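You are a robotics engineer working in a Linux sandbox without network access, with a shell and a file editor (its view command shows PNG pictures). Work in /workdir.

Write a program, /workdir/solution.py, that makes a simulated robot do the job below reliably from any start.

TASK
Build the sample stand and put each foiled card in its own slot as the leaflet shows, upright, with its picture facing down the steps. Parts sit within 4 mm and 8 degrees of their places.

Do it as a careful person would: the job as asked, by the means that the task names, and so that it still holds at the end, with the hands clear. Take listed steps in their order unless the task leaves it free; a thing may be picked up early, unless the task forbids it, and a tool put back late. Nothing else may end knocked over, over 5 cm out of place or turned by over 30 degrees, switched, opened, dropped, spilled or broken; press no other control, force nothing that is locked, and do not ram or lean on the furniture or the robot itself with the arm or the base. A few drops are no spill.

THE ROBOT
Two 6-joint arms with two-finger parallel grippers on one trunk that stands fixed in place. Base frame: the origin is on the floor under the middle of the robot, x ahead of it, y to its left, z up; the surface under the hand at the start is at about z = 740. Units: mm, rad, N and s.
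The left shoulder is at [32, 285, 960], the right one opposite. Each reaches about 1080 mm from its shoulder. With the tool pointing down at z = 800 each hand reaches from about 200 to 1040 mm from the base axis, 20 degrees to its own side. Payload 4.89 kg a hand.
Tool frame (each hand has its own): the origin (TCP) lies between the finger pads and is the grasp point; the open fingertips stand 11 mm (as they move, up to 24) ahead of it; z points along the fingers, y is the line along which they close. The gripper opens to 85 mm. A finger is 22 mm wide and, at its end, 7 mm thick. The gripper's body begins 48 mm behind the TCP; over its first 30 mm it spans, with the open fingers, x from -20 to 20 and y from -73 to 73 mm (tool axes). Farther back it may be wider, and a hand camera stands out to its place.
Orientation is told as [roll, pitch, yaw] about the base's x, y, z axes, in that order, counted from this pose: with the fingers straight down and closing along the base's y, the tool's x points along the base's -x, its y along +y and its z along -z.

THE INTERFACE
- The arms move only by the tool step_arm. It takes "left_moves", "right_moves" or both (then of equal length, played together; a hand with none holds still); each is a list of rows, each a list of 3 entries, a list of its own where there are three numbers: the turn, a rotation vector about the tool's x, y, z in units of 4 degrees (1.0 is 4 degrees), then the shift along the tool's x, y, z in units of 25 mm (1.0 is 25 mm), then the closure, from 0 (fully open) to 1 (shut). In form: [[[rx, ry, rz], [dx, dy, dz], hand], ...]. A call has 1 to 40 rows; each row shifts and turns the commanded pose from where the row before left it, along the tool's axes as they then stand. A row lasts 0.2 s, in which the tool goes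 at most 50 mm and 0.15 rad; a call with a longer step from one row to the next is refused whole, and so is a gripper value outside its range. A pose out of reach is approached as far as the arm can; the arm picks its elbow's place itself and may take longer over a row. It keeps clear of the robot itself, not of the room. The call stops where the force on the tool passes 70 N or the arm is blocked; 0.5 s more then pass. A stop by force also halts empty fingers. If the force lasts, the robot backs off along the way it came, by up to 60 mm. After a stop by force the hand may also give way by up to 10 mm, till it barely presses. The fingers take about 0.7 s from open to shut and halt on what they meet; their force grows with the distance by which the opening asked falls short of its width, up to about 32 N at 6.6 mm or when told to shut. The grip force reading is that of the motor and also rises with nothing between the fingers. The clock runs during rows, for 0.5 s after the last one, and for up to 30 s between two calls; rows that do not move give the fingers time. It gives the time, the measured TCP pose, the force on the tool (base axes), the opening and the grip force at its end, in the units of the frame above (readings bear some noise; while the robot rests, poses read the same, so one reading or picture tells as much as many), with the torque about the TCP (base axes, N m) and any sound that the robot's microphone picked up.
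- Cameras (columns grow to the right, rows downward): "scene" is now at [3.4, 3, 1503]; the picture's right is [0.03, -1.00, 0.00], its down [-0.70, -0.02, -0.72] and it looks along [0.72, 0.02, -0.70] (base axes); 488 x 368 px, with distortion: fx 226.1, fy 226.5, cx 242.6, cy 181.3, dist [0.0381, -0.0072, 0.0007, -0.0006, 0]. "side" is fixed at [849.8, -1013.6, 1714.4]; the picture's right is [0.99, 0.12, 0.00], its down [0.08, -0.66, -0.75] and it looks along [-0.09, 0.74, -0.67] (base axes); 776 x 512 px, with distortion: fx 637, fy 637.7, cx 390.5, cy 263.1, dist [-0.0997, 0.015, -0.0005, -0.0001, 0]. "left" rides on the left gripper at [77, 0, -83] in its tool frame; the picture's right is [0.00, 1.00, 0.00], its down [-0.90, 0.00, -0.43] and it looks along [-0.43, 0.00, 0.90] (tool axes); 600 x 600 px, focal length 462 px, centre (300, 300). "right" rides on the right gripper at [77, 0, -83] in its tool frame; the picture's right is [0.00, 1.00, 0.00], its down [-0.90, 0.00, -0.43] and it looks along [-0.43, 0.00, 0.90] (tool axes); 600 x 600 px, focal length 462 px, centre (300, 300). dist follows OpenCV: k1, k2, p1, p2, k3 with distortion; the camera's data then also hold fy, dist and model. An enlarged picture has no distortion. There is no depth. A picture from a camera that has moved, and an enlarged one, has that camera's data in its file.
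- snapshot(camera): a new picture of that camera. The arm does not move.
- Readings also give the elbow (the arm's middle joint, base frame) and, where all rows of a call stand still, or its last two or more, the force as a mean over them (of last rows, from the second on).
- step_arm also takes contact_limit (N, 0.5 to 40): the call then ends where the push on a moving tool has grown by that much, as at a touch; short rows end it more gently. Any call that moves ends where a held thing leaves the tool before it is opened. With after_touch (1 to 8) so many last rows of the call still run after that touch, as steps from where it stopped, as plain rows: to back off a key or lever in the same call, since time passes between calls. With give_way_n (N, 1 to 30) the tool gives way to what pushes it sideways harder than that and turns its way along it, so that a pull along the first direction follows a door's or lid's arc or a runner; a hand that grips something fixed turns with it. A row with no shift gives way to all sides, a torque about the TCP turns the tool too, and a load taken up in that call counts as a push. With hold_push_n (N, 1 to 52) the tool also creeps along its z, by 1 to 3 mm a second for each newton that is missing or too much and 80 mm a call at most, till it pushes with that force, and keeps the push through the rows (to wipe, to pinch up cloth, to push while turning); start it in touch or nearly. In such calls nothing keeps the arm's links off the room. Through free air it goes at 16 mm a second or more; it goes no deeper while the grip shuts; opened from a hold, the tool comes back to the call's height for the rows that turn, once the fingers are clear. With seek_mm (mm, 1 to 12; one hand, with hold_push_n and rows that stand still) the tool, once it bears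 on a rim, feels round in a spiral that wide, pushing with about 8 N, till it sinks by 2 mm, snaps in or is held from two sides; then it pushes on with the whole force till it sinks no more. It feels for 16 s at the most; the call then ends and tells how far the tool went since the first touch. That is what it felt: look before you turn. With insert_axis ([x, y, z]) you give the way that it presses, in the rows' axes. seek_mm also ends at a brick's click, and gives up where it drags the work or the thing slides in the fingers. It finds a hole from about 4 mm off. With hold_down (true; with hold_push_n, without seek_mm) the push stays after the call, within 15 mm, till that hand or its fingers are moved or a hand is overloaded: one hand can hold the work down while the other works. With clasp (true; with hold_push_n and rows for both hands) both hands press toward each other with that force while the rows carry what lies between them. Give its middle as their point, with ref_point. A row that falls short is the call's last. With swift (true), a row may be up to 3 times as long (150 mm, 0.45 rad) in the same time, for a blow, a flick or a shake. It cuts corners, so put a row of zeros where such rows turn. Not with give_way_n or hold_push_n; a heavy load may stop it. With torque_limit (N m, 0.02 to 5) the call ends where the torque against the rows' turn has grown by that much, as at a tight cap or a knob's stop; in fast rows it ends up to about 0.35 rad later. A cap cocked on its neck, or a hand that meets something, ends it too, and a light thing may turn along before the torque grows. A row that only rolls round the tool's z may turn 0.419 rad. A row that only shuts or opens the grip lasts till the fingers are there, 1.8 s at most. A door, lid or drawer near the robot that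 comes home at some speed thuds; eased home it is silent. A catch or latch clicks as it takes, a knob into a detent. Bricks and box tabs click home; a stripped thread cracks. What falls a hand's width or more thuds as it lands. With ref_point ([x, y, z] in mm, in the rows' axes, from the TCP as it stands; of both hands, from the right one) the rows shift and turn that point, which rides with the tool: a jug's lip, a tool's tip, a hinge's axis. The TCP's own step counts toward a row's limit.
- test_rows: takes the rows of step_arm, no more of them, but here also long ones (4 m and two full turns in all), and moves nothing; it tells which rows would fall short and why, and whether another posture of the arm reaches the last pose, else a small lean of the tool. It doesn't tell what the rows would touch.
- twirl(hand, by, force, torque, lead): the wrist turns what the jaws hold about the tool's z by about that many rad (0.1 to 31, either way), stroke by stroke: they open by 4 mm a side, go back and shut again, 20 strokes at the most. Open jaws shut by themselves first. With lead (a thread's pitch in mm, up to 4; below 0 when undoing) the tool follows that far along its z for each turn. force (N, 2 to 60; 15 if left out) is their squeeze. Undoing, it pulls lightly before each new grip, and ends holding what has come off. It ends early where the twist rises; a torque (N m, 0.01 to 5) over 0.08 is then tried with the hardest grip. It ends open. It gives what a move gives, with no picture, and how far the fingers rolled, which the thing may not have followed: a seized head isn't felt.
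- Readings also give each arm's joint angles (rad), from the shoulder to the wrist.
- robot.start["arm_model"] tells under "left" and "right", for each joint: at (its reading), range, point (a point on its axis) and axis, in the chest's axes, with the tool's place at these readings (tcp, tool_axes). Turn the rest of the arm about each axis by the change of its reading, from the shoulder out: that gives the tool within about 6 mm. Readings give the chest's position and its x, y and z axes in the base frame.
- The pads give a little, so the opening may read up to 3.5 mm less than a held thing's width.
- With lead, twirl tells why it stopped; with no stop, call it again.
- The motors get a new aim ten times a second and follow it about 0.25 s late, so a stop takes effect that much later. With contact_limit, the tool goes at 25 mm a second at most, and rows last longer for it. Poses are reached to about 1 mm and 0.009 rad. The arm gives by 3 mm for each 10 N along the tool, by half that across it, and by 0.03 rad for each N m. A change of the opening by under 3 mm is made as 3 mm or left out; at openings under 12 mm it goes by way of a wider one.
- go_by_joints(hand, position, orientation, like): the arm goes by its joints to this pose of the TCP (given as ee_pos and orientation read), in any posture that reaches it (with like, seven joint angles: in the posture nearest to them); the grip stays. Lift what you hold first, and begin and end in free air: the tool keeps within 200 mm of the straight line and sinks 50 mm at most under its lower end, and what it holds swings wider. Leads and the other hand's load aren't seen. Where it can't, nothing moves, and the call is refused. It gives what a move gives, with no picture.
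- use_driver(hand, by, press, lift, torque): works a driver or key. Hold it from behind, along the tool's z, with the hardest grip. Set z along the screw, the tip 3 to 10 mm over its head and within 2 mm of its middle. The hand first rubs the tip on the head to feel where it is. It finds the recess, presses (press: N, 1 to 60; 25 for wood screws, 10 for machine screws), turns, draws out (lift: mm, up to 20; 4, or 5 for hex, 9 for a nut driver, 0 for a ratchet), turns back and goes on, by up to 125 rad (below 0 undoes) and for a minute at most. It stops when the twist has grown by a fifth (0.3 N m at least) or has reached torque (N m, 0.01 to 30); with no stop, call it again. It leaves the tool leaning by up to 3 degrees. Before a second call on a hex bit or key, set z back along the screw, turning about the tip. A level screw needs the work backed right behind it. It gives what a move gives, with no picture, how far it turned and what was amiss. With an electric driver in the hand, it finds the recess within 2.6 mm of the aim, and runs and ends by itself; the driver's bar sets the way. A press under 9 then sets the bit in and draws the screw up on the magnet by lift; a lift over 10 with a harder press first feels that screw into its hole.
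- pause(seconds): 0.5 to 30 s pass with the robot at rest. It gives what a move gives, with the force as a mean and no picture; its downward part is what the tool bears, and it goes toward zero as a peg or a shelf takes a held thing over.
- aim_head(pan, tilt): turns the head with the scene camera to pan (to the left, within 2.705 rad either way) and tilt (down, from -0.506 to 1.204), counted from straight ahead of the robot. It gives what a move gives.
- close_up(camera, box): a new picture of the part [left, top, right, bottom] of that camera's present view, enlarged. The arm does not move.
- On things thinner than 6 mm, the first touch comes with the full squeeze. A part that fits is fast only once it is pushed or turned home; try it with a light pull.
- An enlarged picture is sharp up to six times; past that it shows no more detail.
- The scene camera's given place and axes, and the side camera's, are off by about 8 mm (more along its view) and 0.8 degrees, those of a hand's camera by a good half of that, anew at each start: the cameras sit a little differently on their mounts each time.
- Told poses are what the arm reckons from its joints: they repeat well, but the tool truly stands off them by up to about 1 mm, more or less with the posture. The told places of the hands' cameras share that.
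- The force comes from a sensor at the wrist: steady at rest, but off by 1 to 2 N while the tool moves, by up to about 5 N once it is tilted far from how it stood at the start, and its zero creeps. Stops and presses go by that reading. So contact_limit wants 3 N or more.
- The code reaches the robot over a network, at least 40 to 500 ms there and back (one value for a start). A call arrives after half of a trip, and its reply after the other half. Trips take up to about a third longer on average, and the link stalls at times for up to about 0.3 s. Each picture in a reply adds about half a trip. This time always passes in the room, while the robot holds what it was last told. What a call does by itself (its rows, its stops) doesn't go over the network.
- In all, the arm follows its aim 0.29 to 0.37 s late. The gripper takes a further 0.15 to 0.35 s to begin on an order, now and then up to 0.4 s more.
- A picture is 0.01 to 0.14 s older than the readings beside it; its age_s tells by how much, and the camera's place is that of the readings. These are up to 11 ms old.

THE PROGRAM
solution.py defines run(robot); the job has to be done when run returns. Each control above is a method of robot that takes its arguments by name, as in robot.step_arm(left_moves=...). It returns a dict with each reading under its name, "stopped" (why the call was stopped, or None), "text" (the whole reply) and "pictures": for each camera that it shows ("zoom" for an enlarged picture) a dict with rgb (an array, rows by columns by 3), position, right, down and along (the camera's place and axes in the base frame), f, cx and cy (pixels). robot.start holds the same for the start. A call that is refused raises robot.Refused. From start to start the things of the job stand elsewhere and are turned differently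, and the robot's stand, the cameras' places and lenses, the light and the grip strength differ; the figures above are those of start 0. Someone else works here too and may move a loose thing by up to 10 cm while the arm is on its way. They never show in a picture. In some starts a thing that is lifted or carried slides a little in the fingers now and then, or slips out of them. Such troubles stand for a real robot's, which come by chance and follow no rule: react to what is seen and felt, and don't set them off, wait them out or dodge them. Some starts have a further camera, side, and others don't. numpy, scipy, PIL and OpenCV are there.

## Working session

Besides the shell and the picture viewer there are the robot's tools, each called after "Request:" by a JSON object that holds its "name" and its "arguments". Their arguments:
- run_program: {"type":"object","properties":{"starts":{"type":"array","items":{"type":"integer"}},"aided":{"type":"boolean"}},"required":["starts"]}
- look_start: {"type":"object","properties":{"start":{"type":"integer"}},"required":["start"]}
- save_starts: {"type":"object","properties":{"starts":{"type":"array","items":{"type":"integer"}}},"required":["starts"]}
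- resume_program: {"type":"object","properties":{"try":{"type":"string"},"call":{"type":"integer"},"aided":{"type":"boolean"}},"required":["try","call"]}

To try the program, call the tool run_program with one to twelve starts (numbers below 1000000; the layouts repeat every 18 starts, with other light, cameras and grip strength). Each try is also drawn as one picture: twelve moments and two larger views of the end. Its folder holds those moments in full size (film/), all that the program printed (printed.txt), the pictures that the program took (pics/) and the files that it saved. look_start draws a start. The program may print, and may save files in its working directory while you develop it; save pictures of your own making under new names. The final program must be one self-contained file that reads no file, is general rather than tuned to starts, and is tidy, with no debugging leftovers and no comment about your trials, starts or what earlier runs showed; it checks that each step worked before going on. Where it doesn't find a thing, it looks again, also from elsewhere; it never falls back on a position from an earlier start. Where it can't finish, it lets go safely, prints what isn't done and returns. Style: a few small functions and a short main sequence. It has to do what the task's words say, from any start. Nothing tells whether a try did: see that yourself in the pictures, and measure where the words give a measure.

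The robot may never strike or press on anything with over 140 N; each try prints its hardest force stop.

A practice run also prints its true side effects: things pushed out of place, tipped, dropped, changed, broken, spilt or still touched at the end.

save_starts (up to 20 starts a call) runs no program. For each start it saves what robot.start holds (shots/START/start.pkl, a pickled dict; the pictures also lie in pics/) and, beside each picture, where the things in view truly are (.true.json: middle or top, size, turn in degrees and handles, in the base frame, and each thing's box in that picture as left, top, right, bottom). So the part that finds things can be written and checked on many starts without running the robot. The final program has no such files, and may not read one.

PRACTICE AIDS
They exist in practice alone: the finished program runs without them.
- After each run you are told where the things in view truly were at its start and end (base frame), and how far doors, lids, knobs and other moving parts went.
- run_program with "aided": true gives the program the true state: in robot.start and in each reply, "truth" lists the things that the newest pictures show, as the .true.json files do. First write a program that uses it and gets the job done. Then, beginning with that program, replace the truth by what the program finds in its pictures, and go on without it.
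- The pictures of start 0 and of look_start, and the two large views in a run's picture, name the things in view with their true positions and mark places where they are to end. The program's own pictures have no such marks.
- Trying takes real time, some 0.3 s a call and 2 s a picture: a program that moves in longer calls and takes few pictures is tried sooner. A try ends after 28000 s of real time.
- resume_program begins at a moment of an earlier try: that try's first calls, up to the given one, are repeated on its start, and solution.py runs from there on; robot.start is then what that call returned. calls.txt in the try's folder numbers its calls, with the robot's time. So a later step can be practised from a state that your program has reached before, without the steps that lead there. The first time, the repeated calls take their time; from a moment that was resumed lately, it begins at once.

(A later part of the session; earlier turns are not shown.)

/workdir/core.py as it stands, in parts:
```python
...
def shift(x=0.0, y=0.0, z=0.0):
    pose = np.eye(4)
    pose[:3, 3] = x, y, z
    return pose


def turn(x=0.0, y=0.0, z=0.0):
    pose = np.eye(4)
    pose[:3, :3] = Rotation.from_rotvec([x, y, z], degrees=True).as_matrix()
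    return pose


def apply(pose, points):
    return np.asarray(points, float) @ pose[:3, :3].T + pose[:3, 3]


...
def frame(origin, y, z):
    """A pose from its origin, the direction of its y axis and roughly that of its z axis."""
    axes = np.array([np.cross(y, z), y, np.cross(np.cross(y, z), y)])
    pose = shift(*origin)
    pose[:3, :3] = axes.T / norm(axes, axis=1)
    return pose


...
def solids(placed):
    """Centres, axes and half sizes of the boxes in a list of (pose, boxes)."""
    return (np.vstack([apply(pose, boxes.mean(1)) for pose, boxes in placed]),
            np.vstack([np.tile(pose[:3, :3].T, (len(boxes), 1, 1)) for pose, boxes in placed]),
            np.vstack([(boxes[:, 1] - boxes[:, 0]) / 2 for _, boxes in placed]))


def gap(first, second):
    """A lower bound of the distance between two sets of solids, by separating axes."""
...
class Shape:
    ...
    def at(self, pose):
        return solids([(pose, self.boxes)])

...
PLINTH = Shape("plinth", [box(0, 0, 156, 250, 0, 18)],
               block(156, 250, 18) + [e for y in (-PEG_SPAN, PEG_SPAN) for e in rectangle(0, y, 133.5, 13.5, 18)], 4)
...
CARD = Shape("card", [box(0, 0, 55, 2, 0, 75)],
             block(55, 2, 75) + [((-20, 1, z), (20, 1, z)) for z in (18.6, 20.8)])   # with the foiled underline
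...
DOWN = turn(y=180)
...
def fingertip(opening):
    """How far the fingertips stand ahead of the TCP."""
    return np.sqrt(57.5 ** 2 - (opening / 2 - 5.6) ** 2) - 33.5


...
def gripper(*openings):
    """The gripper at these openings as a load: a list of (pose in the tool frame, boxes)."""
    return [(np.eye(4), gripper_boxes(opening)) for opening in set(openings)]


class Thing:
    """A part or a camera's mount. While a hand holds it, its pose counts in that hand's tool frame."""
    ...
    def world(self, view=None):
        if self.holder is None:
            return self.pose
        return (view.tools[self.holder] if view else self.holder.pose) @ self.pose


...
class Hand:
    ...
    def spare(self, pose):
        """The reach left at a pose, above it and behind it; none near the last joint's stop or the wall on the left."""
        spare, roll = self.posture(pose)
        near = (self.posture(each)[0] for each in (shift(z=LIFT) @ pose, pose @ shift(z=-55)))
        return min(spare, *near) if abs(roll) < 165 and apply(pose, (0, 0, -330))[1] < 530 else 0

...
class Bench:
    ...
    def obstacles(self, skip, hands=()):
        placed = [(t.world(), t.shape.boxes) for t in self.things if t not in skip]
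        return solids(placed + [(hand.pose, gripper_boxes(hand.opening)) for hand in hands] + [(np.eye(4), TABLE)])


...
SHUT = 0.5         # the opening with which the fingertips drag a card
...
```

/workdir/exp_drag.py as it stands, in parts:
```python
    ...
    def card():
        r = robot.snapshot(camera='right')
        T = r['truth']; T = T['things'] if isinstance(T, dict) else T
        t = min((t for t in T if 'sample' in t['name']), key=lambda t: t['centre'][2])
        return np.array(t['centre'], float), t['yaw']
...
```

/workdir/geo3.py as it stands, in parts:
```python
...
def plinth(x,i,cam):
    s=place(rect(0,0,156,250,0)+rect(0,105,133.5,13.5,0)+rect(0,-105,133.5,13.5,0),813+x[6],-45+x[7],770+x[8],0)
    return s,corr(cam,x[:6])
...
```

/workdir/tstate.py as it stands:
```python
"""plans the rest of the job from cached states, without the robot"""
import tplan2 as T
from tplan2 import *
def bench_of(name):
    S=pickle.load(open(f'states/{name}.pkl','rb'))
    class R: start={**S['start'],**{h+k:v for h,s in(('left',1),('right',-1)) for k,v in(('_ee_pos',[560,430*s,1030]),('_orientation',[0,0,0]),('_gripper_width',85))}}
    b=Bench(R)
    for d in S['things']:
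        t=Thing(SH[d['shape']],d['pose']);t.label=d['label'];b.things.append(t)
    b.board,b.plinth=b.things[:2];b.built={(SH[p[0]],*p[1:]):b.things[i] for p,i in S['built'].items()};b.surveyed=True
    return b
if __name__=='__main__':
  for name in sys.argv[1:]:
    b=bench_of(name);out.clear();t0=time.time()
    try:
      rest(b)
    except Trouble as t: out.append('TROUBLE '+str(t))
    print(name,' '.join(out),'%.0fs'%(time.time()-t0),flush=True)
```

```bash
cd /workdir && diff core_v17.py core.py; awk 'length>120' core.py; wc -l core.py; cat t7000.py
```

```text
868,876c868,874
< def calibrate(bench, hand):
<     """Looks at the plinth from three sides to find how the hand's camera really sits."""
<     side = hand.side
<     views = visit(bench, hand, bench.plinth.pose, [(-50, side * 120, 220, -side * 90, 0),
<                                                    (-130, side * 40, 230, 0, 0), (-50, side * 40, 200, side * 90, -10)])
<     plinth, pads = bench.plinth, Thing(OPEN_PADS, np.eye(4), hand)
<     board = inv(plinth.pose) @ bench.board.pose
<     hand.mount.pose = HAND_CAMERA
<     loose = {plinth: (30, 30, 0.01, 0.02, 0.02, 4), hand.mount: (4, 4, 6, 0.6, 0.6, 0.6)}
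---
> def fit_mount(views, hand, plinth):
>     """Finds how a hand's camera really sits, from its open pads and the plinth; tells whether both were seen."""
>     pads, hand.mount.pose = Thing(OPEN_PADS, np.eye(4), hand), HAND_CAMERA
>     offsets = [shift(*depth * HAND_CAMERA[:3, 2]) @ aside for depth in range(-21, 22, 7) for aside in around(5)]
>     search(views, [pads], {pads: (5, 5, 5, 0.1, 0.1, 0.1)}, offsets, (4, 2, 0.7, 0))
>     pads.pose, hand.mount.pose = np.eye(4), inv(pads.pose) @ HAND_CAMERA
>     loose = {plinth: (30, 30, 0.01, 0.02, 0.02, 4), hand.mount: (2, 2, 3, 0.6, 0.6, 0.6)}
880c878,886
<     if min(fit(views, [plinth, pads], loose, [pads], (4, 2, 1, 0)).values()) < 0.65:
---
>     return min(fit(views, [plinth, pads], loose, [pads], (4, 2, 1, 0)).values()) > 0.65
> 
> 
> def calibrate(bench, hand):
>     """Looks at the plinth from three sides to find where it lies and how the hand's camera sits."""
>     side, plinth, board = hand.side, bench.plinth, inv(bench.plinth.pose) @ bench.board.pose
>     views = visit(bench, hand, plinth.pose, [(-50, side * 120, 220, -side * 90, 0),
>                                              (-130, side * 40, 230, 0, 0), (-50, side * 40, 200, side * 90, -10)])
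>     if not fit_mount(views, hand, plinth):
1210c1216,1219
<     """The hand, opening, way and push for each means to drag a lying card to the rack's or the board's front."""
---
>     """The hand, opening, way and push for each means to drag a lying card to the rack's or the board's front.
> 
>     From behind the stand it first goes toward the board's emptied half.
>     """
1212,1213c1221,1223
<     _, y, z = apply(inv(board), middle)
<     front, lanes, lying = -152, (y, y - 50, y + 50), card.pose
---
>     x, y, z = apply(inv(board), middle)
>     goals, lying = [(-152, lane) for lane in (y, y - 50, y + 50)], card.pose
>     detours = [(x, lane) for lane in (200, 50, -50) if lane > y + 40]
1218,1220c1228,1231
<         now, z, spots = shift(z=25 - z) @ now, 25, racked
<         front, lanes, lying = RACK_FRONT, (-265, -295, -235), now @ frame((-37.5, 0, 0), (0, 0, 1), (1, 0, 0))
<     for spot, yaw, lane, hand in itertools.product(spots, (0, 90, -90), lanes, bench.nearest(middle)):
---
>         now, z, spots, detours = shift(z=25 - z) @ now, 25, racked, []
>         goals, lying = [(RACK_FRONT, lane) for lane in (-265, -295, -235)], now @ frame((-37.5, 0, 0), (0, 0, 1), (1, 0, 0))
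>     for spot, yaw, goal, hand in itertools.chain(*(itertools.product(spots, (0, 90, -90), each, bench.nearest(middle))
>                                                    for each in (goals, detours))):
1222c1233
<         way = apply(board, (front + max(0, -spot[0]), lane, z)) - now[:3, 3]
---
>         way = apply(board, (max(goal[0], goals[0][0] - min(0, spot[0])), goal[1], z)) - now[:3, 3]
1226c1237
<             if abs(lane) < 335 and min(hand.spare(start), hand.spare(path[-1])) > 10 and free(path, load, others, 0):
---
>             if abs(goal[1]) < 335 and min(map(hand.spare, path)) > 10 and free(path, load, others, 0):
        goals, lying = [(RACK_FRONT, lane) for lane in (-265, -295, -235)], now @ frame((-37.5, 0, 0), (0, 0, 1), (1, 0, 0))
1607 core.py
from tstate import *
b=bench_of('062_start7000_514');B=b.board.pose
n=np.array([.32,.01,.95]);card=Thing(CARD,frame((955.3,-201.7,757.2),n,(.84,-.45,-.28))@shift(*-CARD.middle),label=('cream','wreath'));b.things.append(card)
def show():
    t0=time.time();W=list(itertools.islice(drags(b,card),3))
    print(apply(inv(B)@card.pose,CARD.middle),'%.1fs'%(time.time()-t0),[(w[0].name,w[3],[apply(inv(B),p[:3,3]).round() for p in w[2]],round(heading(w[2][0][:2,0]))) for w in W])
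show()
for x,y in((152,-150),(145,-50),(150,50),(152,200),(130,-20),(125,-100)):
    card.pose=B@frame((x,y,13),(0,0,1),(.88,-.47,0))@shift(*-CARD.middle);show()
```

```bash
cd /workdir && sed -n 1150,1400p core.py
```

```text
    ends = [(hand, hold) for _, hold in holds(shape) for hand in bench.hands
            if can_set(shape, goal, hand, hold, others)]
    for _ in range(3):
        for chain in extended(chains, ends):
            return chain
        chains = list(extended(chains, [(hand, hold) for _, hold in holds(shape, 15) for hand in bench.hands]))
    return None


def free_spots(bench, part):
    """Places on the board with room to set a part down."""
    others = solids([(t.pose, t.shape.boxes) for t in bench.things if t not in (part, bench.board)])
    for margin, y, yaw, x in itertools.product((22, 12), (220, 270, 170, 330, 245, 195, 295), (0, 60, 120),
                                               (-20, 30, -80, 80)):
        spot = bench.board.pose @ shift(x, y, 12) @ turn(z=yaw)
        if over(bench.board, apply(spot, part.shape.points)) and gap(part.shape.at(spot), others) > margin:
            yield spot


def rim(lean):
    """In a card's frame, a tool at its edge that points at its middle, from the top or from this far round."""
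    middle = shift(*CARD.middle) @ turn(y=lean)
    x, _, z = apply(inv(middle), CARD.points).T
    return middle @ shift(z=z[abs(x) < 11].max()) @ DOWN


def scoops(bench, card):
    """The hand, the hold and the tool's pose for each way to get one open finger under an edge of a lying card."""
    others, pads = bench.obstacles([card]), [(np.eye(4), gripper_boxes(85)[[4, 8]])]
    squarest = sorted(range(0, 360, 15), key=lambda lean: abs((lean + 45) % 90 - 45))
    for lean, yaw, hand in itertools.product(squarest, (0, 180), bench.nearest(card.pose[:, 3])):
        edge = card.pose @ rim(lean) @ turn(z=yaw)
        up, pitch = np.sign(edge[2, 1]), SCOOP_PITCH + np.degrees(np.arcsin(edge[2, 2]))
        tool = edge @ turn(x=up * pitch) @ shift(0, up * 40, -4)
        way = [tool @ shift(z=-APPROACH[CARD] - 20), tool, shift(*8 * tool[:2, 2]) @ tool]
        if (abs(edge[2, 1]) > 0.85 and tool[0, 2] > 0.7 and hand.spare(tool) > 30 and not bench.missed(tool)
                and free(way, pads, others, -1) and free(shift(z=12) @ np.array(way), gripper(85, 2), others, 1)):
            yield hand, rim(lean) @ turn(z=yaw), tool


def on_rack(bench, point, margin=0):
    return (abs(apply(inv(bench.board.pose), point)[:2] - RACK) < np.add((125, 80), margin)).all()


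def pushes(bench, card):
    """The hand, opening, way and push for each means to push a flat card by its edge to the rack's front.

    Both fingers stand behind the card, or else one behind and one before it; one at least slides on the rack.
    """
    others, board = bench.obstacles([card]), bench.board.pose
    x, y, _ = apply(inv(board) @ card.pose, CARD.middle)
    lanes = np.clip(y, -300, -230), -265, -300, -230, np.clip(y, -320, -205)
    for yaw, lane, hand in itertools.product((0, 180, 90, -90), lanes, bench.nearest(card.pose[:, 3])):
        way, (opening, offset, breadth) = (RACK_FRONT - x, lane - y), (85, 42.5, 11) if yaw % 180 else (30, -11, 22)
        ahead, tool = board @ shift(x, y, 24) @ turn(z=heading(way)), shift(offset, 0, fingertip(opening)) @ turn(z=yaw)
        along, across, _ = apply(inv(ahead) @ card.pose, CARD.points).T
        half = CARD.size[2 if abs(ahead[:3, 0] @ card.pose[:3, 2]) > 0.7 else 0] / 2   # once square to the fingers
        path = [ahead @ shift(at) @ tool @ DOWN for at in (along[abs(across) < breadth].min() - 4, norm(way) - half)]
        load = gripper(opening) + [(inv(path[0]) @ card.pose, CARD.boxes)]
        if (any(on_rack(bench, apply(path[0], (0, side * (opening / 2 + 3), 0))) for side in (-1, 1))
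                and min(map(hand.spare, path)) > 10 and free(path[:1] * 2, load[:1], CARD.at(card.pose), 1.5)
                and free([shift(z=3) @ pose for pose in (path[0], *path)], load, others, 0)):
            yield hand, opening, path, 3


def drags(bench, card):
    """The hand, opening, way and push for each means to drag a lying card to the rack's or the board's front.

    From behind the stand it first goes toward the board's emptied half.
    """
    others, board, middle = bench.obstacles([card]), bench.board.pose, apply(card.pose, CARD.middle)
    x, y, z = apply(inv(board), middle)
    goals, lying = [(-152, lane) for lane in (y, y - 50, y + 50)], card.pose
    detours = [(x, lane) for lane in (200, 50, -50) if lane > y + 40]
    now = shift(*middle) @ turn(z=heading(card.pose[:2, 2]))
    spots = [now[:3, :2] @ spot for spot in ((0, 0), (25, 0), (-25, 0), (0, 16), (0, -16))]
    racked = [spot for spot in spots if on_rack(bench, middle + spot, 3)]
    if racked:   # pressed there, it lies flat on the rack even if it hangs over the edge
        now, z, spots, detours = shift(z=25 - z) @ now, 25, racked, []
        goals, lying = [(RACK_FRONT, lane) for lane in (-265, -295, -235)], now @ frame((-37.5, 0, 0), (0, 0, 1), (1, 0, 0))
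    for spot, yaw, goal, hand in itertools.chain(*(itertools.product(spots, (0, 90, -90), each, bench.nearest(middle))
                                                   for each in (goals, detours))):
        start = shift(*now[:3, 3] + spot) @ shift(z=fingertip(SHUT) + 2) @ turn(z=yaw) @ DOWN
        way = apply(board, (max(goal[0], goals[0][0] - min(0, spot[0])), goal[1], z)) - now[:3, 3]
        load = gripper(SHUT) + [(inv(start) @ shift(z=2) @ lying, CARD.boxes)]
        for corners in [], [(way[0], 0)], [(0, way[1])]:
            path = [start] + [shift(*corner) @ start for corner in (*corners, way)]
            if abs(goal[1]) < 335 and min(map(hand.spare, path)) > 10 and free(path, load, others, 0):
                yield hand, SHUT, path, FIRM if abs(lying[2, 1]) > 0.99 else 4


def aloft(card):
    """Whether a card rests higher than it could on the rack or the plinth."""
    return apply(card.pose, CARD.points)[:, 2].min() > TABLE_Z + 40


def shoves(bench, card):
    """A spot on a tilted card's edge, high up, and a free shift from there; off the stand, if it lies on that."""
    others, downhill = bench.obstacles([card]), card.pose[:2, 1] * np.sign(card.pose[2, 1]) / norm(card.pose[:2, 1])
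    spots = [card.pose @ rim(lean) @ shift(along) for lean in (0, 90, -90, 180) for along in (0, 20, -20)]
    spots = sorted(spots, key=lambda spot: 12 * spot[0, 2] - spot[2, 3])
    for spot, length, drift in itertools.product(spots, (160, 130, 100, 70, 40, 25), (0,) if aloft(card) else (0.5, 0)):
        way = spot[:2, 2] / norm(spot[:2, 2]) + drift * downhill
        push = shift(*length * way / norm(way))
        end = apply(push @ card.pose, CARD.middle)
        if (spot[:2, 2] @ downhill > -0.3 and over(bench.board, end, -20)
                and not (aloft(card) and over(bench.plinth, end, 10))
                and free([np.eye(4), push], [(card.pose, CARD.boxes)], others, -2.5)):
            yield spot, push


def pokes(bench, card):
    """The hand, opening, way and push for each means to poke a tilted card off what it leans on."""
    others, body, floor = bench.obstacles([card]), CARD.at(card.pose), bench.board.pose[2, 3]
    for spot, push in shoves(bench, card):
        heights, hands = (floor + 15, floor + 27, floor + 33, spot[2, 3] - 5), bench.nearest(card.pose[:, 3])
        for lean, yaw, z, hand in itertools.product((0, 25, -25, 35, -35), (0, 180, 90, -90), heights, hands):
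            opening = 8 if yaw % 180 else 30
            tips = shift(*spot[:2, 3], z + abs(lean) / 5) @ turn(z=heading(spot[:2, 2])) @ shift(-20)
            start = tips @ turn(z=yaw) @ turn(y=lean) @ shift(z=fingertip(opening)) @ DOWN
            if (tips[2, 3] < spot[2, 3] + 2 and min(hand.spare(start), hand.spare(push @ start)) > 10
                    and free([start, start], gripper(opening), body, 0)
                    and free([start, start, push @ start], gripper(opening), others, 1.5)):
                yield hand, opening, [start, push @ start], 0


# ---------------------------------------------------------------- picking and placing

def holding(hand, shape, hold):
    return -1.5 < hand.opening - width(shape, hold) < 3


def grasp(bench, part, hand, hold, tool):
    """Brings the open fingers round a part and shuts them on it."""
    bench.move(hand, tool @ shift(z=-APPROACH[part.shape]), stride=15)
    if bench.feel(hand, tool, 3) > 3.5:
        raise Trouble(f"the fingers met something beside the {part.shape.name}")
    bench.grip(hand, 0)
    if not holding(hand, part.shape, hold):
        raise Trouble(f"the {part.shape.name} is not in the grip")
    error = inv(hand.pose) @ tool
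    part.pose = part.grasped = shift(*error[:3, 3] * (1, 0, 1)) @ turn(y=spin_of(error)[1]) @ inv(hold)
    part.holder = hand


def pick(bench, part, hand, hold, tool):
    """Looks at a part from close by, grips it and lifts it."""
    park(bench, bench.other(hand))
    relative, bench.focus = inv(part.pose) @ tool, part.pose[:2, 3]
    travel(bench, hand, hand.drawn_in(tool @ shift(z=-APPROACH[part.shape] - 30), 5), opening_for(part.shape, relative))
    views = [bench.look(hand)]
    if (search(views, bench.things, {part: LYING}, LENGTHWISE) if level(bench, part) and part.shape is not CARD
            else fit(views, bench.things, {part: SLOTTED}, reaches=(1.5, 0))[part]) < SEEN[part.shape]:
        raise Trouble(f"the {part.shape.name} is not where it was")
    bench.misses.append((part.label, tool))   # until the grip holds
    grasp(bench, part, hand, hold, part.pose @ relative)
    bench.misses.pop()
    part.origin, bench.margin = part.world(), 1
    bench.move(hand, shift(z=LIFT) @ hand.pose, stride=8)


def scoop(bench, card, hand, hold, tool):
    """Slips the lower finger under a lying card's edge, tilts the card up on it, reaches further in and grips."""
    park(bench, bench.other(hand))
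    travel(bench, hand, tool @ shift(z=-APPROACH[CARD]), 85)
    bench.misses.append((card.label, tool))   # until the grip holds
    bench.feel(hand, tool @ shift(z=-12), 5)
    if bench.feel(hand, tool @ shift(z=4), 0.8) > 8:
        raise Trouble("the finger did not get under the card")
    bench.feel(hand, shift(*4 * tool[:2, 2], 1.5) @ hand.pose, 1)
    bench.move(hand, shift(z=12) @ hand.pose, stride=2)
    bench.grip(hand, 24)
    bench.feel(hand, hand.pose @ shift(z=30), 2)
    bench.grip(hand, 0)
    if not holding(hand, CARD, hold):
        raise Trouble("the card is not in the grip")
    bench.misses.pop()
    card.origin, bench.focus = card.pose, card.pose[:2, 3]
    card.pose, card.grasped, card.holder = inv(hold), inv(hold), hand
    bench.move(hand, shift(z=LIFT) @ hand.pose, stride=8)


def wipe(bench, hand, path, push):
    """Leads the fingertips slowly along a path, pressing down, until they are held up or slip off a flat card."""
    options = {"hold_push_n": push, "contact_limit": 10 + 1.5 * push} if push else {"contact_limit": 6}
    rows = hand.rest(4) + hand.rows(path, 2 if push else 5)
    lowest = hand.pose[2, 3] - 1.5 if push == FIRM else TABLE_Z
    for first in range(0, len(rows), 10):
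        if bench.step(hand, rows[first:first + 10], **options) or hand.pose[2, 3] < lowest:
            break


def slide(bench, card):
    """Slides a card toward where it lies flat and can be scooped up; tells whether there was a way."""
    tilt, middle = np.degrees(np.arccos(abs(card.pose[2, 1]))), apply(card.pose, CARD.middle)
    ways = itertools.chain(pokes(bench, card) if (tilt < 80 if aloft(card) else 6 < tilt < 87) else (),
                           pushes(bench, card) if tilt < 12 and on_rack(bench, middle, 10) else (),
                           drags(bench, card) if tilt < 45 and not aloft(card) else ())
    in_vain = sum(norm(middle - earlier) < 8 for earlier in bench.slides)
    ways = list(itertools.islice(ways, 1 + 12 * in_vain))   # another way for a card that did not budge
    if not ways or in_vain > 3 or len(bench.slides) > 24:
        return False
    hand, opening, path, push = ways[-1]
    bench.slides.append(middle)
    park(bench, bench.other(hand))
    travel(bench, hand, path[0] @ shift(z=-65), opening)
    bench.feel(hand, path[0] @ shift(z=-6), 4)
    touched = bench.feel(hand, path[0] @ shift(z=10), 1) > 1.5
    path = [shift(*hand.pose[:3, 3] - path[0][:3, 3]) @ pose for pose in path]
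    wipe(bench, hand, path, push * touched)
    card.pose = hand.pose @ inv(path[0]) @ card.pose
    bench.focus = card.pose[:2, 3]
    bench.step(hand, hand.rows([hand.pose @ shift(z=-12)], 4))
    bench.move(hand, hand.drawn_in(hand.pose @ shift(z=-55), 5), stride=12)
    look_again(bench)
    return True


def glance(bench, hand, part):
    return [bench.look(hand), bench.watch(part.world()[:3, 3], 330)]


def find_in_fingers(bench, part, views):
    """Finds how far a held part has slid or turned since it was gripped; tells whether it is seen there."""
    hand, part.pose = part.holder, part.grasped
    if not holding(hand, part.shape, inv(part.grasped)):
        raise Trouble(f"the {part.shape.name} has left the fingers")
    part.pivot = inv(part.world()) @ frame(apply(hand.pose, (0, 0, 14)), hand.pose[:3, 1], (0, 0, 1))
    for play in (0.1, 6):   # square between the pads, or else a little askew
        doubts = np.multiply(HELD[part.shape], (1, play) * 3)
        if search(views, bench.things, {part: doubts}, SLID, (8, 3, 0)) > SEEN_HELD[part.shape]:
            return True
        part.pose = part.grasped
    return fit(views, bench.things, {part: HELD[part.shape]}, reaches=(1, 0))[part] > 0.45   # or just as it was gripped


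def hand_over(bench, part, taker, hold):
    """Passes a held part to the other hand, unless it has slid too far for that hold."""
    giver, back = part.holder, shift(z=-APPROACH[part.shape] - 30)
    pose = meeting(bench, part.shape, (giver, inv(part.pose)), (taker, hold))
    travel(bench, giver, pose @ inv(part.pose))
    travel(bench, taker, pose @ hold @ back, opening_for(part.shape, hold))
    if not find_in_fingers(bench, part, [bench.look(taker)] + glance(bench, giver, part)):
        raise Trouble(f"the {part.shape.name} is not seen in the fingers")
    if meeting(bench, part.shape, (giver, inv(part.pose)), (taker, hold), slack=1) is not None:
        grasp(bench, part, taker, hold, part.world() @ hold)
        bench.grip(giver, giver.opening + 12)
        bench.move(giver, giver.pose @ back, stride=12)
    park(bench, bench.other(part.holder))
```

```bash
cd /workdir && grep -n "^def \|^class " core.py | head -150; sed -n '/^def free/,/^def /p' core.py; sed -n '/    def spare/,/    def /p' core.py
```

```text
32:class Trouble(Exception):
38:def shift(x=0.0, y=0.0, z=0.0):
44:def turn(x=0.0, y=0.0, z=0.0):
50:def apply(pose, points):
54:def spin_of(pose):
58:def heading(direction):
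62:def frame(origin, y, z):
70:def apart(a, b):
75:def alike(a, b, distance):
80:def solids(placed):
87:def gap(first, second):
98:def distances(points, others):
104:def entries(eye, rays, blockers):
115:def hidden(points, eye, blockers):
122:def box(x, y, length, width, bottom, top):
126:def loop(corners):
130:def rectangle(x, y, length, width, z):
134:def circle(x, radius, z):
138:def prism(profile, width):
143:def block(length, width, height):
147:class Shape:
200:def fingertip(opening):
205:def gripper_boxes(opening):
218:def gripper(*openings):
223:class Thing:
244:class View:
280:def sample(image, pixels):
285:def edge_lines(view, thing, chosen=slice(None)):
294:def clear_edges(view, things):
311:def rarity(normals):
316:def best_slide(strength, offsets, normals, reach):
326:def match_edges(view, thing, chosen, reach):
346:def edge_terms(view, thing, match, loose):
364:def fit(views, things, loose, anchors=(), reaches=(4, 1.5, 0)):
396:def around(step):
400:def search(views, things, loose, changes, reaches=(8, 3, 1.5, 0)):
422:def warmth(rgb):
426:def find_slab(mask, shape, z):
442:def find_board_and_plinth(view):
458:def tones(rgb):
462:def evidence(view, things, colour):
476:def votes_for(view, picture, points):
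482:def coverage(pictures, shape, centres, spins):
493:def proposals(views, things, shape, colour):
518:def face(views, thing, things, points):
530:def agreement(values, pattern, seen):
537:def likeness(views, card, things):
554:def marks(views, part, things):
563:def twins(part):
569:def rack_slots(board):
573:def turn_to_marks(views, part, things):
584:def label_cards(views, cards, labels, things):
597:class Hand:
659:class Bench:
741:def paths(hand, start, goal):
759:def free(path, load, obstacles, margin):
769:def route(hand, start, goal, load, obstacles, sag=0):
780:def travel(bench, hand, goal, opening=None, sag=0):
796:def park(bench, *hands):
802:def visit(bench, hand, base, stations):
814:def supports(bench, place):
822:def seat(bench, place):
835:def seated(bench, place, part):
843:def wanted(place):
847:def describe(place):
868:def fit_mount(views, hand, plinth):
881:def calibrate(bench, hand):
892:def upright(bench, pose):
897:def level(bench, part):
902:def identify(bench, views, shape, label, pose):
920:def overlaps(part, others):
926:def over(slab, points, margin=0):
931:def rests(bench, part):
938:def lacking(bench):
944:def find_part(bench, views, shape, label, least):
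958:def find_lacking(bench, views):
965:def find_slotted(bench, views, least):
977:def overview(bench):
981:def rack_views(bench):
985:def survey(bench):
1007:def inspect(bench):
1020:def look_round(bench, point):
1029:def look_again(bench):
1046:def rolled(angle):
1066:def width(shape, hold):
1072:def opening_for(shape, hold):
1077:def holds(shape, step=7.5):
1089:def resting(part):
1097:def liftable(shape, pose, others):
1102:def room(shape, pose, tool, others, margin=1):
1108:def can_set(shape, goal, hand, hold, others, margin=1):
1112:def picks(bench, part, goal=None):
1127:def meeting(bench, shape, first, second, slack=0):
1142:def relay(bench, part, starts, goal):
1159:def free_spots(bench, part):
1169:def rim(lean):
1176:def scoops(bench, card):
1190:def on_rack(bench, point, margin=0):
1194:def pushes(bench, card):
1215:def drags(bench, card):
1241:def aloft(card):
1246:def shoves(bench, card):
1261:def pokes(bench, card):
1278:def holding(hand, shape, hold):
1282:def grasp(bench, part, hand, hold, tool):
1295:def pick(bench, part, hand, hold, tool):
1311:def scoop(bench, card, hand, hold, tool):
1332:def wipe(bench, hand, path, push):
1342:def slide(bench, card):
1368:def glance(bench, hand, part):
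1372:def find_in_fingers(bench, part, views):
1386:def hand_over(bench, part, taker, hold):
1401:def pass_on(bench, part, goal):
1414:def fetch(bench, part, goals):
1434:def measure(bench, hand, part, place, earlier):
1446:def nudged(hand, part, goal):
1459:def lower(bench, hand, part, goal):
1474:def insert(bench, hand, part, place):
1492:def let_go(bench, hand, part):
1499:def set_down(bench, part, spot):
1511:def put_away(bench, part):
1521:def seat_part(bench, part, place):
1537:def fill(bench, place):
1558:def retreat(bench):
1576:def build(bench):
1591:def run(robot):
def free(path, load, obstacles, margin):
    """Whether boxes that ride with the tool keep off the obstacles all along a path."""
    for a, b in zip(path, path[1:]):
        for t in np.linspace(1, 0, int(norm(b[:3, 3] - a[:3, 3]) / 20) + 1, endpoint=False):
            tool = shift(*(t - 1) * (b[:3, 3] - a[:3, 3])) @ b
            if gap(solids([(tool @ pose, boxes) for pose, boxes in load]), obstacles) < margin:
                return False
    return True


def route(hand, start, goal, load, obstacles, sag=0):
def free_spots(bench, part):
    """Places on the board with room to set a part down."""
    others = solids([(t.pose, t.shape.boxes) for t in bench.things if t not in (part, bench.board)])
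    for margin, y, yaw, x in itertools.product((22, 12), (220, 270, 170, 330, 245, 195, 295), (0, 60, 120),
                                               (-20, 30, -80, 80)):
        spot = bench.board.pose @ shift(x, y, 12) @ turn(z=yaw)
        if over(bench.board, apply(spot, part.shape.points)) and gap(part.shape.at(spot), others) > margin:
            yield spot


def rim(lean):
    def spare(self, pose):
        """The reach left at a pose, above it and behind it; none near the last joint's stop or the wall on the left."""
        spare, roll = self.posture(pose)
        near = (self.posture(each)[0] for each in (shift(z=LIFT) @ pose, pose @ shift(z=-55)))
        return min(spare, *near) if abs(roll) < 165 and apply(pose, (0, 0, -330))[1] < 530 else 0

    def strain(self, pose):
```

```bash
cd /workdir && cat > t7001.py <<'EOF'
from tstate import *
b=bench_of('062_start7000_514');B=b.board.pose
n=np.array([.32,.01,.95]);card=Thing(CARD,frame((955.3,-201.7,757.2),n,(.84,-.45,-.28))@shift(*-CARD.middle),label=('cream','wreath'));b.things.append(card)
print('board',B.round(2)); print('plinth in board',(inv(B)@b.plinth.pose).round(1), PLINTH.size if 'PLINTH' in globals() else None)
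for t in b.things: print(t.shape.name, t.label, apply(inv(B)@t.world(),t.shape.middle).round())
others=b.obstacles([card]);middle=apply(card.pose,CARD.middle)
print('corners',apply(inv(B)@card.pose,CARD.points).min(0).round(),apply(inv(B)@card.pose,CARD.points).max(0).round())
for yaw in (0,90,-90):
  for hand in b.hands:
    start=shift(*middle)@shift(z=fingertip(SHUT)+2)@turn(z=yaw)@DOWN
    out=[]
    for dy in (0,50,100,150,200,300,380):
        p=shift(*B[:3,1]*dy)@start
        out.append((dy,round(hand.spare(p)),round(gap(solids([(p@pose,bx) for pose,bx in gripper(SHUT)]),others),1),round(gap(CARD.at(shift(*B[:3,1]*dy)@shift(z=2)@card.pose),others),1)))
    print(yaw,hand.name,out)
EOF
python3 t7001.py; sed -n 597,657p core.py; sed -n 1,30p core.py; sed -n 160,222p core.py
```

```text
board [[  1.    -0.     0.   804.03]
 [  0.     1.     0.   -26.11]
 [ -0.    -0.     1.   740.27]
 [  0.     0.     0.     1.  ]]
plinth in board [[  1.   0.   0.  10.]
 [  0.   1.   0. -20.]
 [ -0.   0.   1.  12.]
 [  0.   0.   0.   1.]] [156. 250.  18.]
board None [-0. -0. 12.]
plinth None [ 10. -20.  21.]
cheek None [  10. -125.   66.]
cheek None [10. 85. 66.]
rail None [-34. -20.  59.]
rail None [ 10. -20.  85.]
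rail None [ 54. -20. 111.]
card ('cream', 'flower') [-34.  44.  94.]
card ('blue', 'star') [-34. -20.  93.]
card ('black', 'wreath') [-34. -84.  93.]
card ('black', 'star') [ 10.  44. 120.]
card ('blue', 'flower') [ 10. -84. 119.]
card ('blue', 'wreath') [ 54.  44. 146.]
card ('black', 'flower') [ 54. -20. 146.]
card ('cream', 'star') [ 54. -84. 145.]
card ('cream', 'wreath') [ 151. -176.   17.]
corners [ 108. -217.    2.] [ 195. -134.   32.]
0 left [(0, -173, np.float64(6.9), np.float64(2.5)), (50, -145, np.float64(-2.9), np.float64(2.5)), (100, -119, np.float64(-6.9), np.float64(2.5)), (150, -95, np.float64(-6.9), np.float64(2.5)), (200, -72, np.float64(-6.9), np.float64(2.5)), (300, -34, np.float64(6.9), np.float64(2.5)), (380, -10, np.float64(6.9), np.float64(2.5))]
0 right [(0, -5, np.float64(6.9), np.float64(2.5)), (50, -18, np.float64(-2.9), np.float64(2.5)), (100, -33, np.float64(-6.9), np.float64(2.5)), (150, -51, np.float64(-6.9), np.float64(2.5)), (200, -71, np.float64(-6.9), np.float64(2.5)), (300, -117, np.float64(6.9), np.float64(2.5)), (380, -160, np.float64(6.9), np.float64(2.5))]
90 left [(0, -173, np.float64(6.9), np.float64(2.5)), (50, -145, np.float64(6.1), np.float64(2.5)), (100, -119, np.float64(6.9), np.float64(2.5)), (150, -95, np.float64(6.9), np.float64(2.5)), (200, -72, np.float64(6.9), np.float64(2.5)), (300, -34, np.float64(6.9), np.float64(2.5)), (380, -10, np.float64(6.9), np.float64(2.5))]
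90 right [(0, -5, np.float64(6.9), np.float64(2.5)), (50, -18, np.float64(6.1), np.float64(2.5)), (100, -33, np.float64(6.9), np.float64(2.5)), (150, -51, np.float64(6.9), np.float64(2.5)), (200, -71, np.float64(6.9), np.float64(2.5)), (300, -117, np.float64(6.9), np.float64(2.5)), (380, -160, np.float64(6.9), np.float64(2.5))]
-90 left [(0, -173, np.float64(6.9), np.float64(2.5)), (50, -145, np.float64(6.1), np.float64(2.5)), (100, -119, np.float64(6.9), np.float64(2.5)), (150, -95, np.float64(6.9), np.float64(2.5)), (200, -72, np.float64(6.9), np.float64(2.5)), (300, -34, np.float64(6.9), np.float64(2.5)), (380, -10, np.float64(6.9), np.float64(2.5))]
-90 right [(0, -5, np.float64(6.9), np.float64(2.5)), (50, -18, np.float64(6.1), np.float64(2.5)), (100, -33, np.float64(6.9), np.float64(2.5)), (150, -51, np.float64(6.9), np.float64(2.5)), (200, -71, np.float64(6.9), np.float64(2.5)), (300, -117, np.float64(6.9), np.float64(2.5)), (380, -160, np.float64(6.9), np.float64(2.5))]
class Hand:
    """One arm with its gripper and camera."""

    def __init__(self, start, name):
        self.name, self.side = name, 1 if name == "left" else -1
        self.shoulder = np.add(start["arm_model"][name]["point"][0], start["chest position"])
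        self.mount = Thing(None, HAND_CAMERA)
        self.home = shift(560, self.side * 430, TABLE_Z + 290) @ DOWN
        self.closure = 0.0
        self.read(start)

    def read(self, reply):
        self.pose = shift(*reply[self.name + "_ee_pos"])
        self.pose[:3, :3] = Rotation.from_euler("xyz", reply[self.name + "_orientation"]).as_matrix() @ DOWN[:3, :3]
        self.opening = max(0.0, reply[self.name + "_gripper_width"])

    def posture(self, pose):
        """The reach that is left at a pose, and the angle of the last joint there."""
        wrist = pose[:3, 3] - 242 * pose[:3, 2] - self.shoulder
        bearing = np.radians(heading(wrist)) + self.side * np.arcsin(127 / max(norm(wrist[:2]), 127))
        axis = np.array([-np.sin(bearing), np.cos(bearing), 0])
        link = np.cross(pose[:3, 2], axis)
        link /= norm(link)
        spare = 817 - norm(np.cross(wrist - 100 * link, axis))
        return spare, np.degrees(np.arctan2(pose[:3, 1] @ link, -pose[:3, 0] @ link))

    def spare(self, pose):
        """The reach left at a pose, above it and behind it; none near the last joint's stop or the wall on the left."""
        spare, roll = self.posture(pose)
        near = (self.posture(each)[0] for each in (shift(z=LIFT) @ pose, pose @ shift(z=-55)))
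        return min(spare, *near) if abs(roll) < 165 and apply(pose, (0, 0, -330))[1] < 530 else 0

    def strain(self, pose):
        """The cost of working at a pose near the end of the arm's reach; endless if the wrist would lie too low."""
        spare = self.spare(pose) if pose[2, 2] < -0.64 else 0
        return max(0, 40 - spare) ** 2 / 30 if spare > 5 else np.inf

    def drawn_in(self, pose, margin=15):
        """The pose, moved toward the shoulder as far as it takes to reach it."""
        inward = self.shoulder[:2] - pose[:2, 3]
        for _ in range(60):
            if self.posture(pose)[0] > margin:
                break
            pose = shift(*5 * inward / norm(inward)) @ pose
        return pose

    def rest(self, count):
        """step_arm rows in which the tool stands still."""
        return [[[0, 0, 0], [0, 0, 0], self.closure]] * count

    def rows(self, poses, stride):
        """step_arm rows that lead from the present pose through the given ones."""
        rows, now = [], self.pose
        for goal in poses:
            spin, way = spin_of(inv(now) @ goal), goal[:3, 3] - now[:3, 3]
            count = int(max(norm(way) / stride, norm(spin) / 8)) + 1
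            for _ in range(count):
                rows.append([(spin / count / 4).tolist(), (way @ now[:3, :3] / count / 25).tolist(), self.closure])
                now = shift(*way / count) @ now @ turn(*spin / count)
        return rows

"""Builds the stepped sample stand and fills it with the nine foiled cards.

Lengths are in mm, angles in degrees, poses are 4 x 4 matrices. A part's own frame has its origin in
the middle of its underside, x along its length, y across it (the way the fingers close) and z up.
"""
import functools
import itertools
from collections import Counter

import cv2
import numpy as np
from numpy.linalg import inv, norm
from scipy.ndimage import gaussian_filter, gaussian_filter1d, maximum_filter1d, median_filter
from scipy.optimize import linear_sum_assignment
from scipy.spatial import cKDTree
from scipy.spatial.transform import Rotation

# The leaflet's arrangement: rows from the lowest step up, each from left to right as seen from the front.
LEAFLET = ((("cream", "flower"), ("blue", "star"), ("black", "wreath")),
           (("black", "star"), ("cream", "wreath"), ("blue", "flower")),
           (("blue", "wreath"), ("black", "flower"), ("cream", "star")))
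TABLE_Z = 740.0
GROOVE, PEG, SLOT = 10.0, 11.0, 12.0     # how deep a cheek, a rail and a card go in
TOUCH = 3.5                              # the force (N) that counts as a touch
LIFT = 35.0                              # takes a part clear of its socket
STEPS = ((-44, 30), (0, 56), (44, 82))   # a cheek's pegs: place along it, height of the tread
PEG_SPAN, SLOT_PITCH = 105.0, 64.0
RACK = (0, -265)                         # the middle of the card rack on the board
RACK_SLOTS = [(x, y) for y in (-222, -308) for x in (-100, -50, 0, 50, 100)]


    def at(self, pose):
        return solids([(pose, self.boxes)])

    def filling(self, spacing=9):
        """A grid of points inside the shape, counted from its middle."""
        counts = np.maximum(np.rint(self.size / spacing), 1).astype(int)
        points = ((np.indices(counts).reshape(3, -1).T + 0.5) / counts - 0.5) * self.size
        inside = abs((points + self.middle)[:, None] - self.boxes.mean(1)) < np.ptp(self.boxes, axis=1) / 2
        return points[inside.all(2).any(1)]


BOARD = Shape("board", [box(0, 0, 320, 720, 0, 12), box(*RACK, 250, 160, 12, 24)],
              rectangle(0, 0, 320, 720, 12), 8)
PLINTH = Shape("plinth", [box(0, 0, 156, 250, 0, 18)],
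               block(156, 250, 18) + [e for y in (-PEG_SPAN, PEG_SPAN) for e in rectangle(0, y, 133.5, 13.5, 18)], 4)
CHEEK = Shape("cheek", [box(x / 2 + 22, 0, 88 - x, 12, 0, z) for x, z in STEPS]
              + [box(x, 0, 7, 7, z, z + 11) for x, z in STEPS],
              prism([(-66, 0), (66, 0), (66, 82), (22, 82), (22, 56), (-22, 56), (-22, 30), (-66, 30)], 12))
RAIL = Shape("rail", [box(0, 0, 234, 20, 0, 18)],
             block(234, 20, 18) + circle(-PEG_SPAN, 3.85, 18) + circle(PEG_SPAN, 3.85, 18)
             + [e for i in (-1, 0, 1) for e in rectangle(i * SLOT_PITCH, 0, 56.2, 3.3, 18)])
CARD = Shape("card", [box(0, 0, 55, 2, 0, 75)],
             block(55, 2, 75) + [((-20, 1, z), (20, 1, z)) for z in (18.6, 20.8)])   # with the foiled underline
OPEN_PADS = Shape("pads", [box(0, 0, 1, 1, -70, -69)],
                  [((11.5, s * y, -22), (11.5, s * y, 4)) for s in (-1, 1) for y in (44.15, 49.25)]
                  + [((-5.5, s * 42.6, 9.75), (6.5, s * 42.6, 9.75)) for s in (-1, 1)], 0.6)
TABLE = np.array([box(1000, 0, 1000, 2000, TABLE_Z - 50, TABLE_Z)])
DEPTH = {CHEEK: GROOVE, RAIL: PEG, CARD: SLOT}
SAG = {CHEEK: 12, RAIL: 0, CARD: 30}   # room for a carried part to slide down in the fingers
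APPROACH = {CHEEK: 64, RAIL: 24, CARD: 62}   # how far the fingers back off to be clear of a part
SEEN = {CHEEK: 0.5, RAIL: 0.62, CARD: 0.38}   # the least share of its edges by which a part counts as seen
SEEN_HELD = {CHEEK: 0.35, RAIL: 0.6, CARD: 0.45}
FLIPS = {CARD: [turn(), turn(z=180), turn(y=180), turn(x=180)], RAIL: [turn(x=a) for a in (0, 90, 180, 270)]}
PLACES = ([(CHEEK, side) for side in (-1, 1)] + [(RAIL, step) for step in range(3)]
          + [(CARD, step, slot) for step in range(3) for slot in range(3)])
DOWN = turn(y=180)
HAND_CAMERA = shift(77, 0, -83) @ turn(y=-25.5) @ turn(z=90)


def fingertip(opening):
    """How far the fingertips stand ahead of the TCP."""
    return np.sqrt(57.5 ** 2 - (opening / 2 - 5.6) ** 2) - 33.5


def gripper_boxes(opening):
    """The gripper in its tool frame: exact pads, and the rest with a margin."""
    tip, inner = fingertip(opening), opening / 2
    boxes = [box(0, 0, 84, 84, -260, -72), box(0, 0, 44, 138 + opening / 6, -100, -46),
             box(70, 0, 66, 34, -125, -76), box(-50, 0, 30, 40, -140, -90)]
    for side in (-1, 1):
        boxes += [box(0, side * (inner + 3.5), 22, 7, tip - 36, tip),
                  box(0, side * (inner + 10), 18, 8, tip - 36, tip - 10),
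                  box(0, side * (inner + 11), 40, 20, tip - 50, tip - 35),
                  box(0, side * (inner + 21), 44, 36, -50, tip - 45)]
    return np.array(boxes)


def gripper(*openings):
    """The gripper at these openings as a load: a list of (pose in the tool frame, boxes)."""
    return [(np.eye(4), gripper_boxes(opening)) for opening in set(openings)]
```

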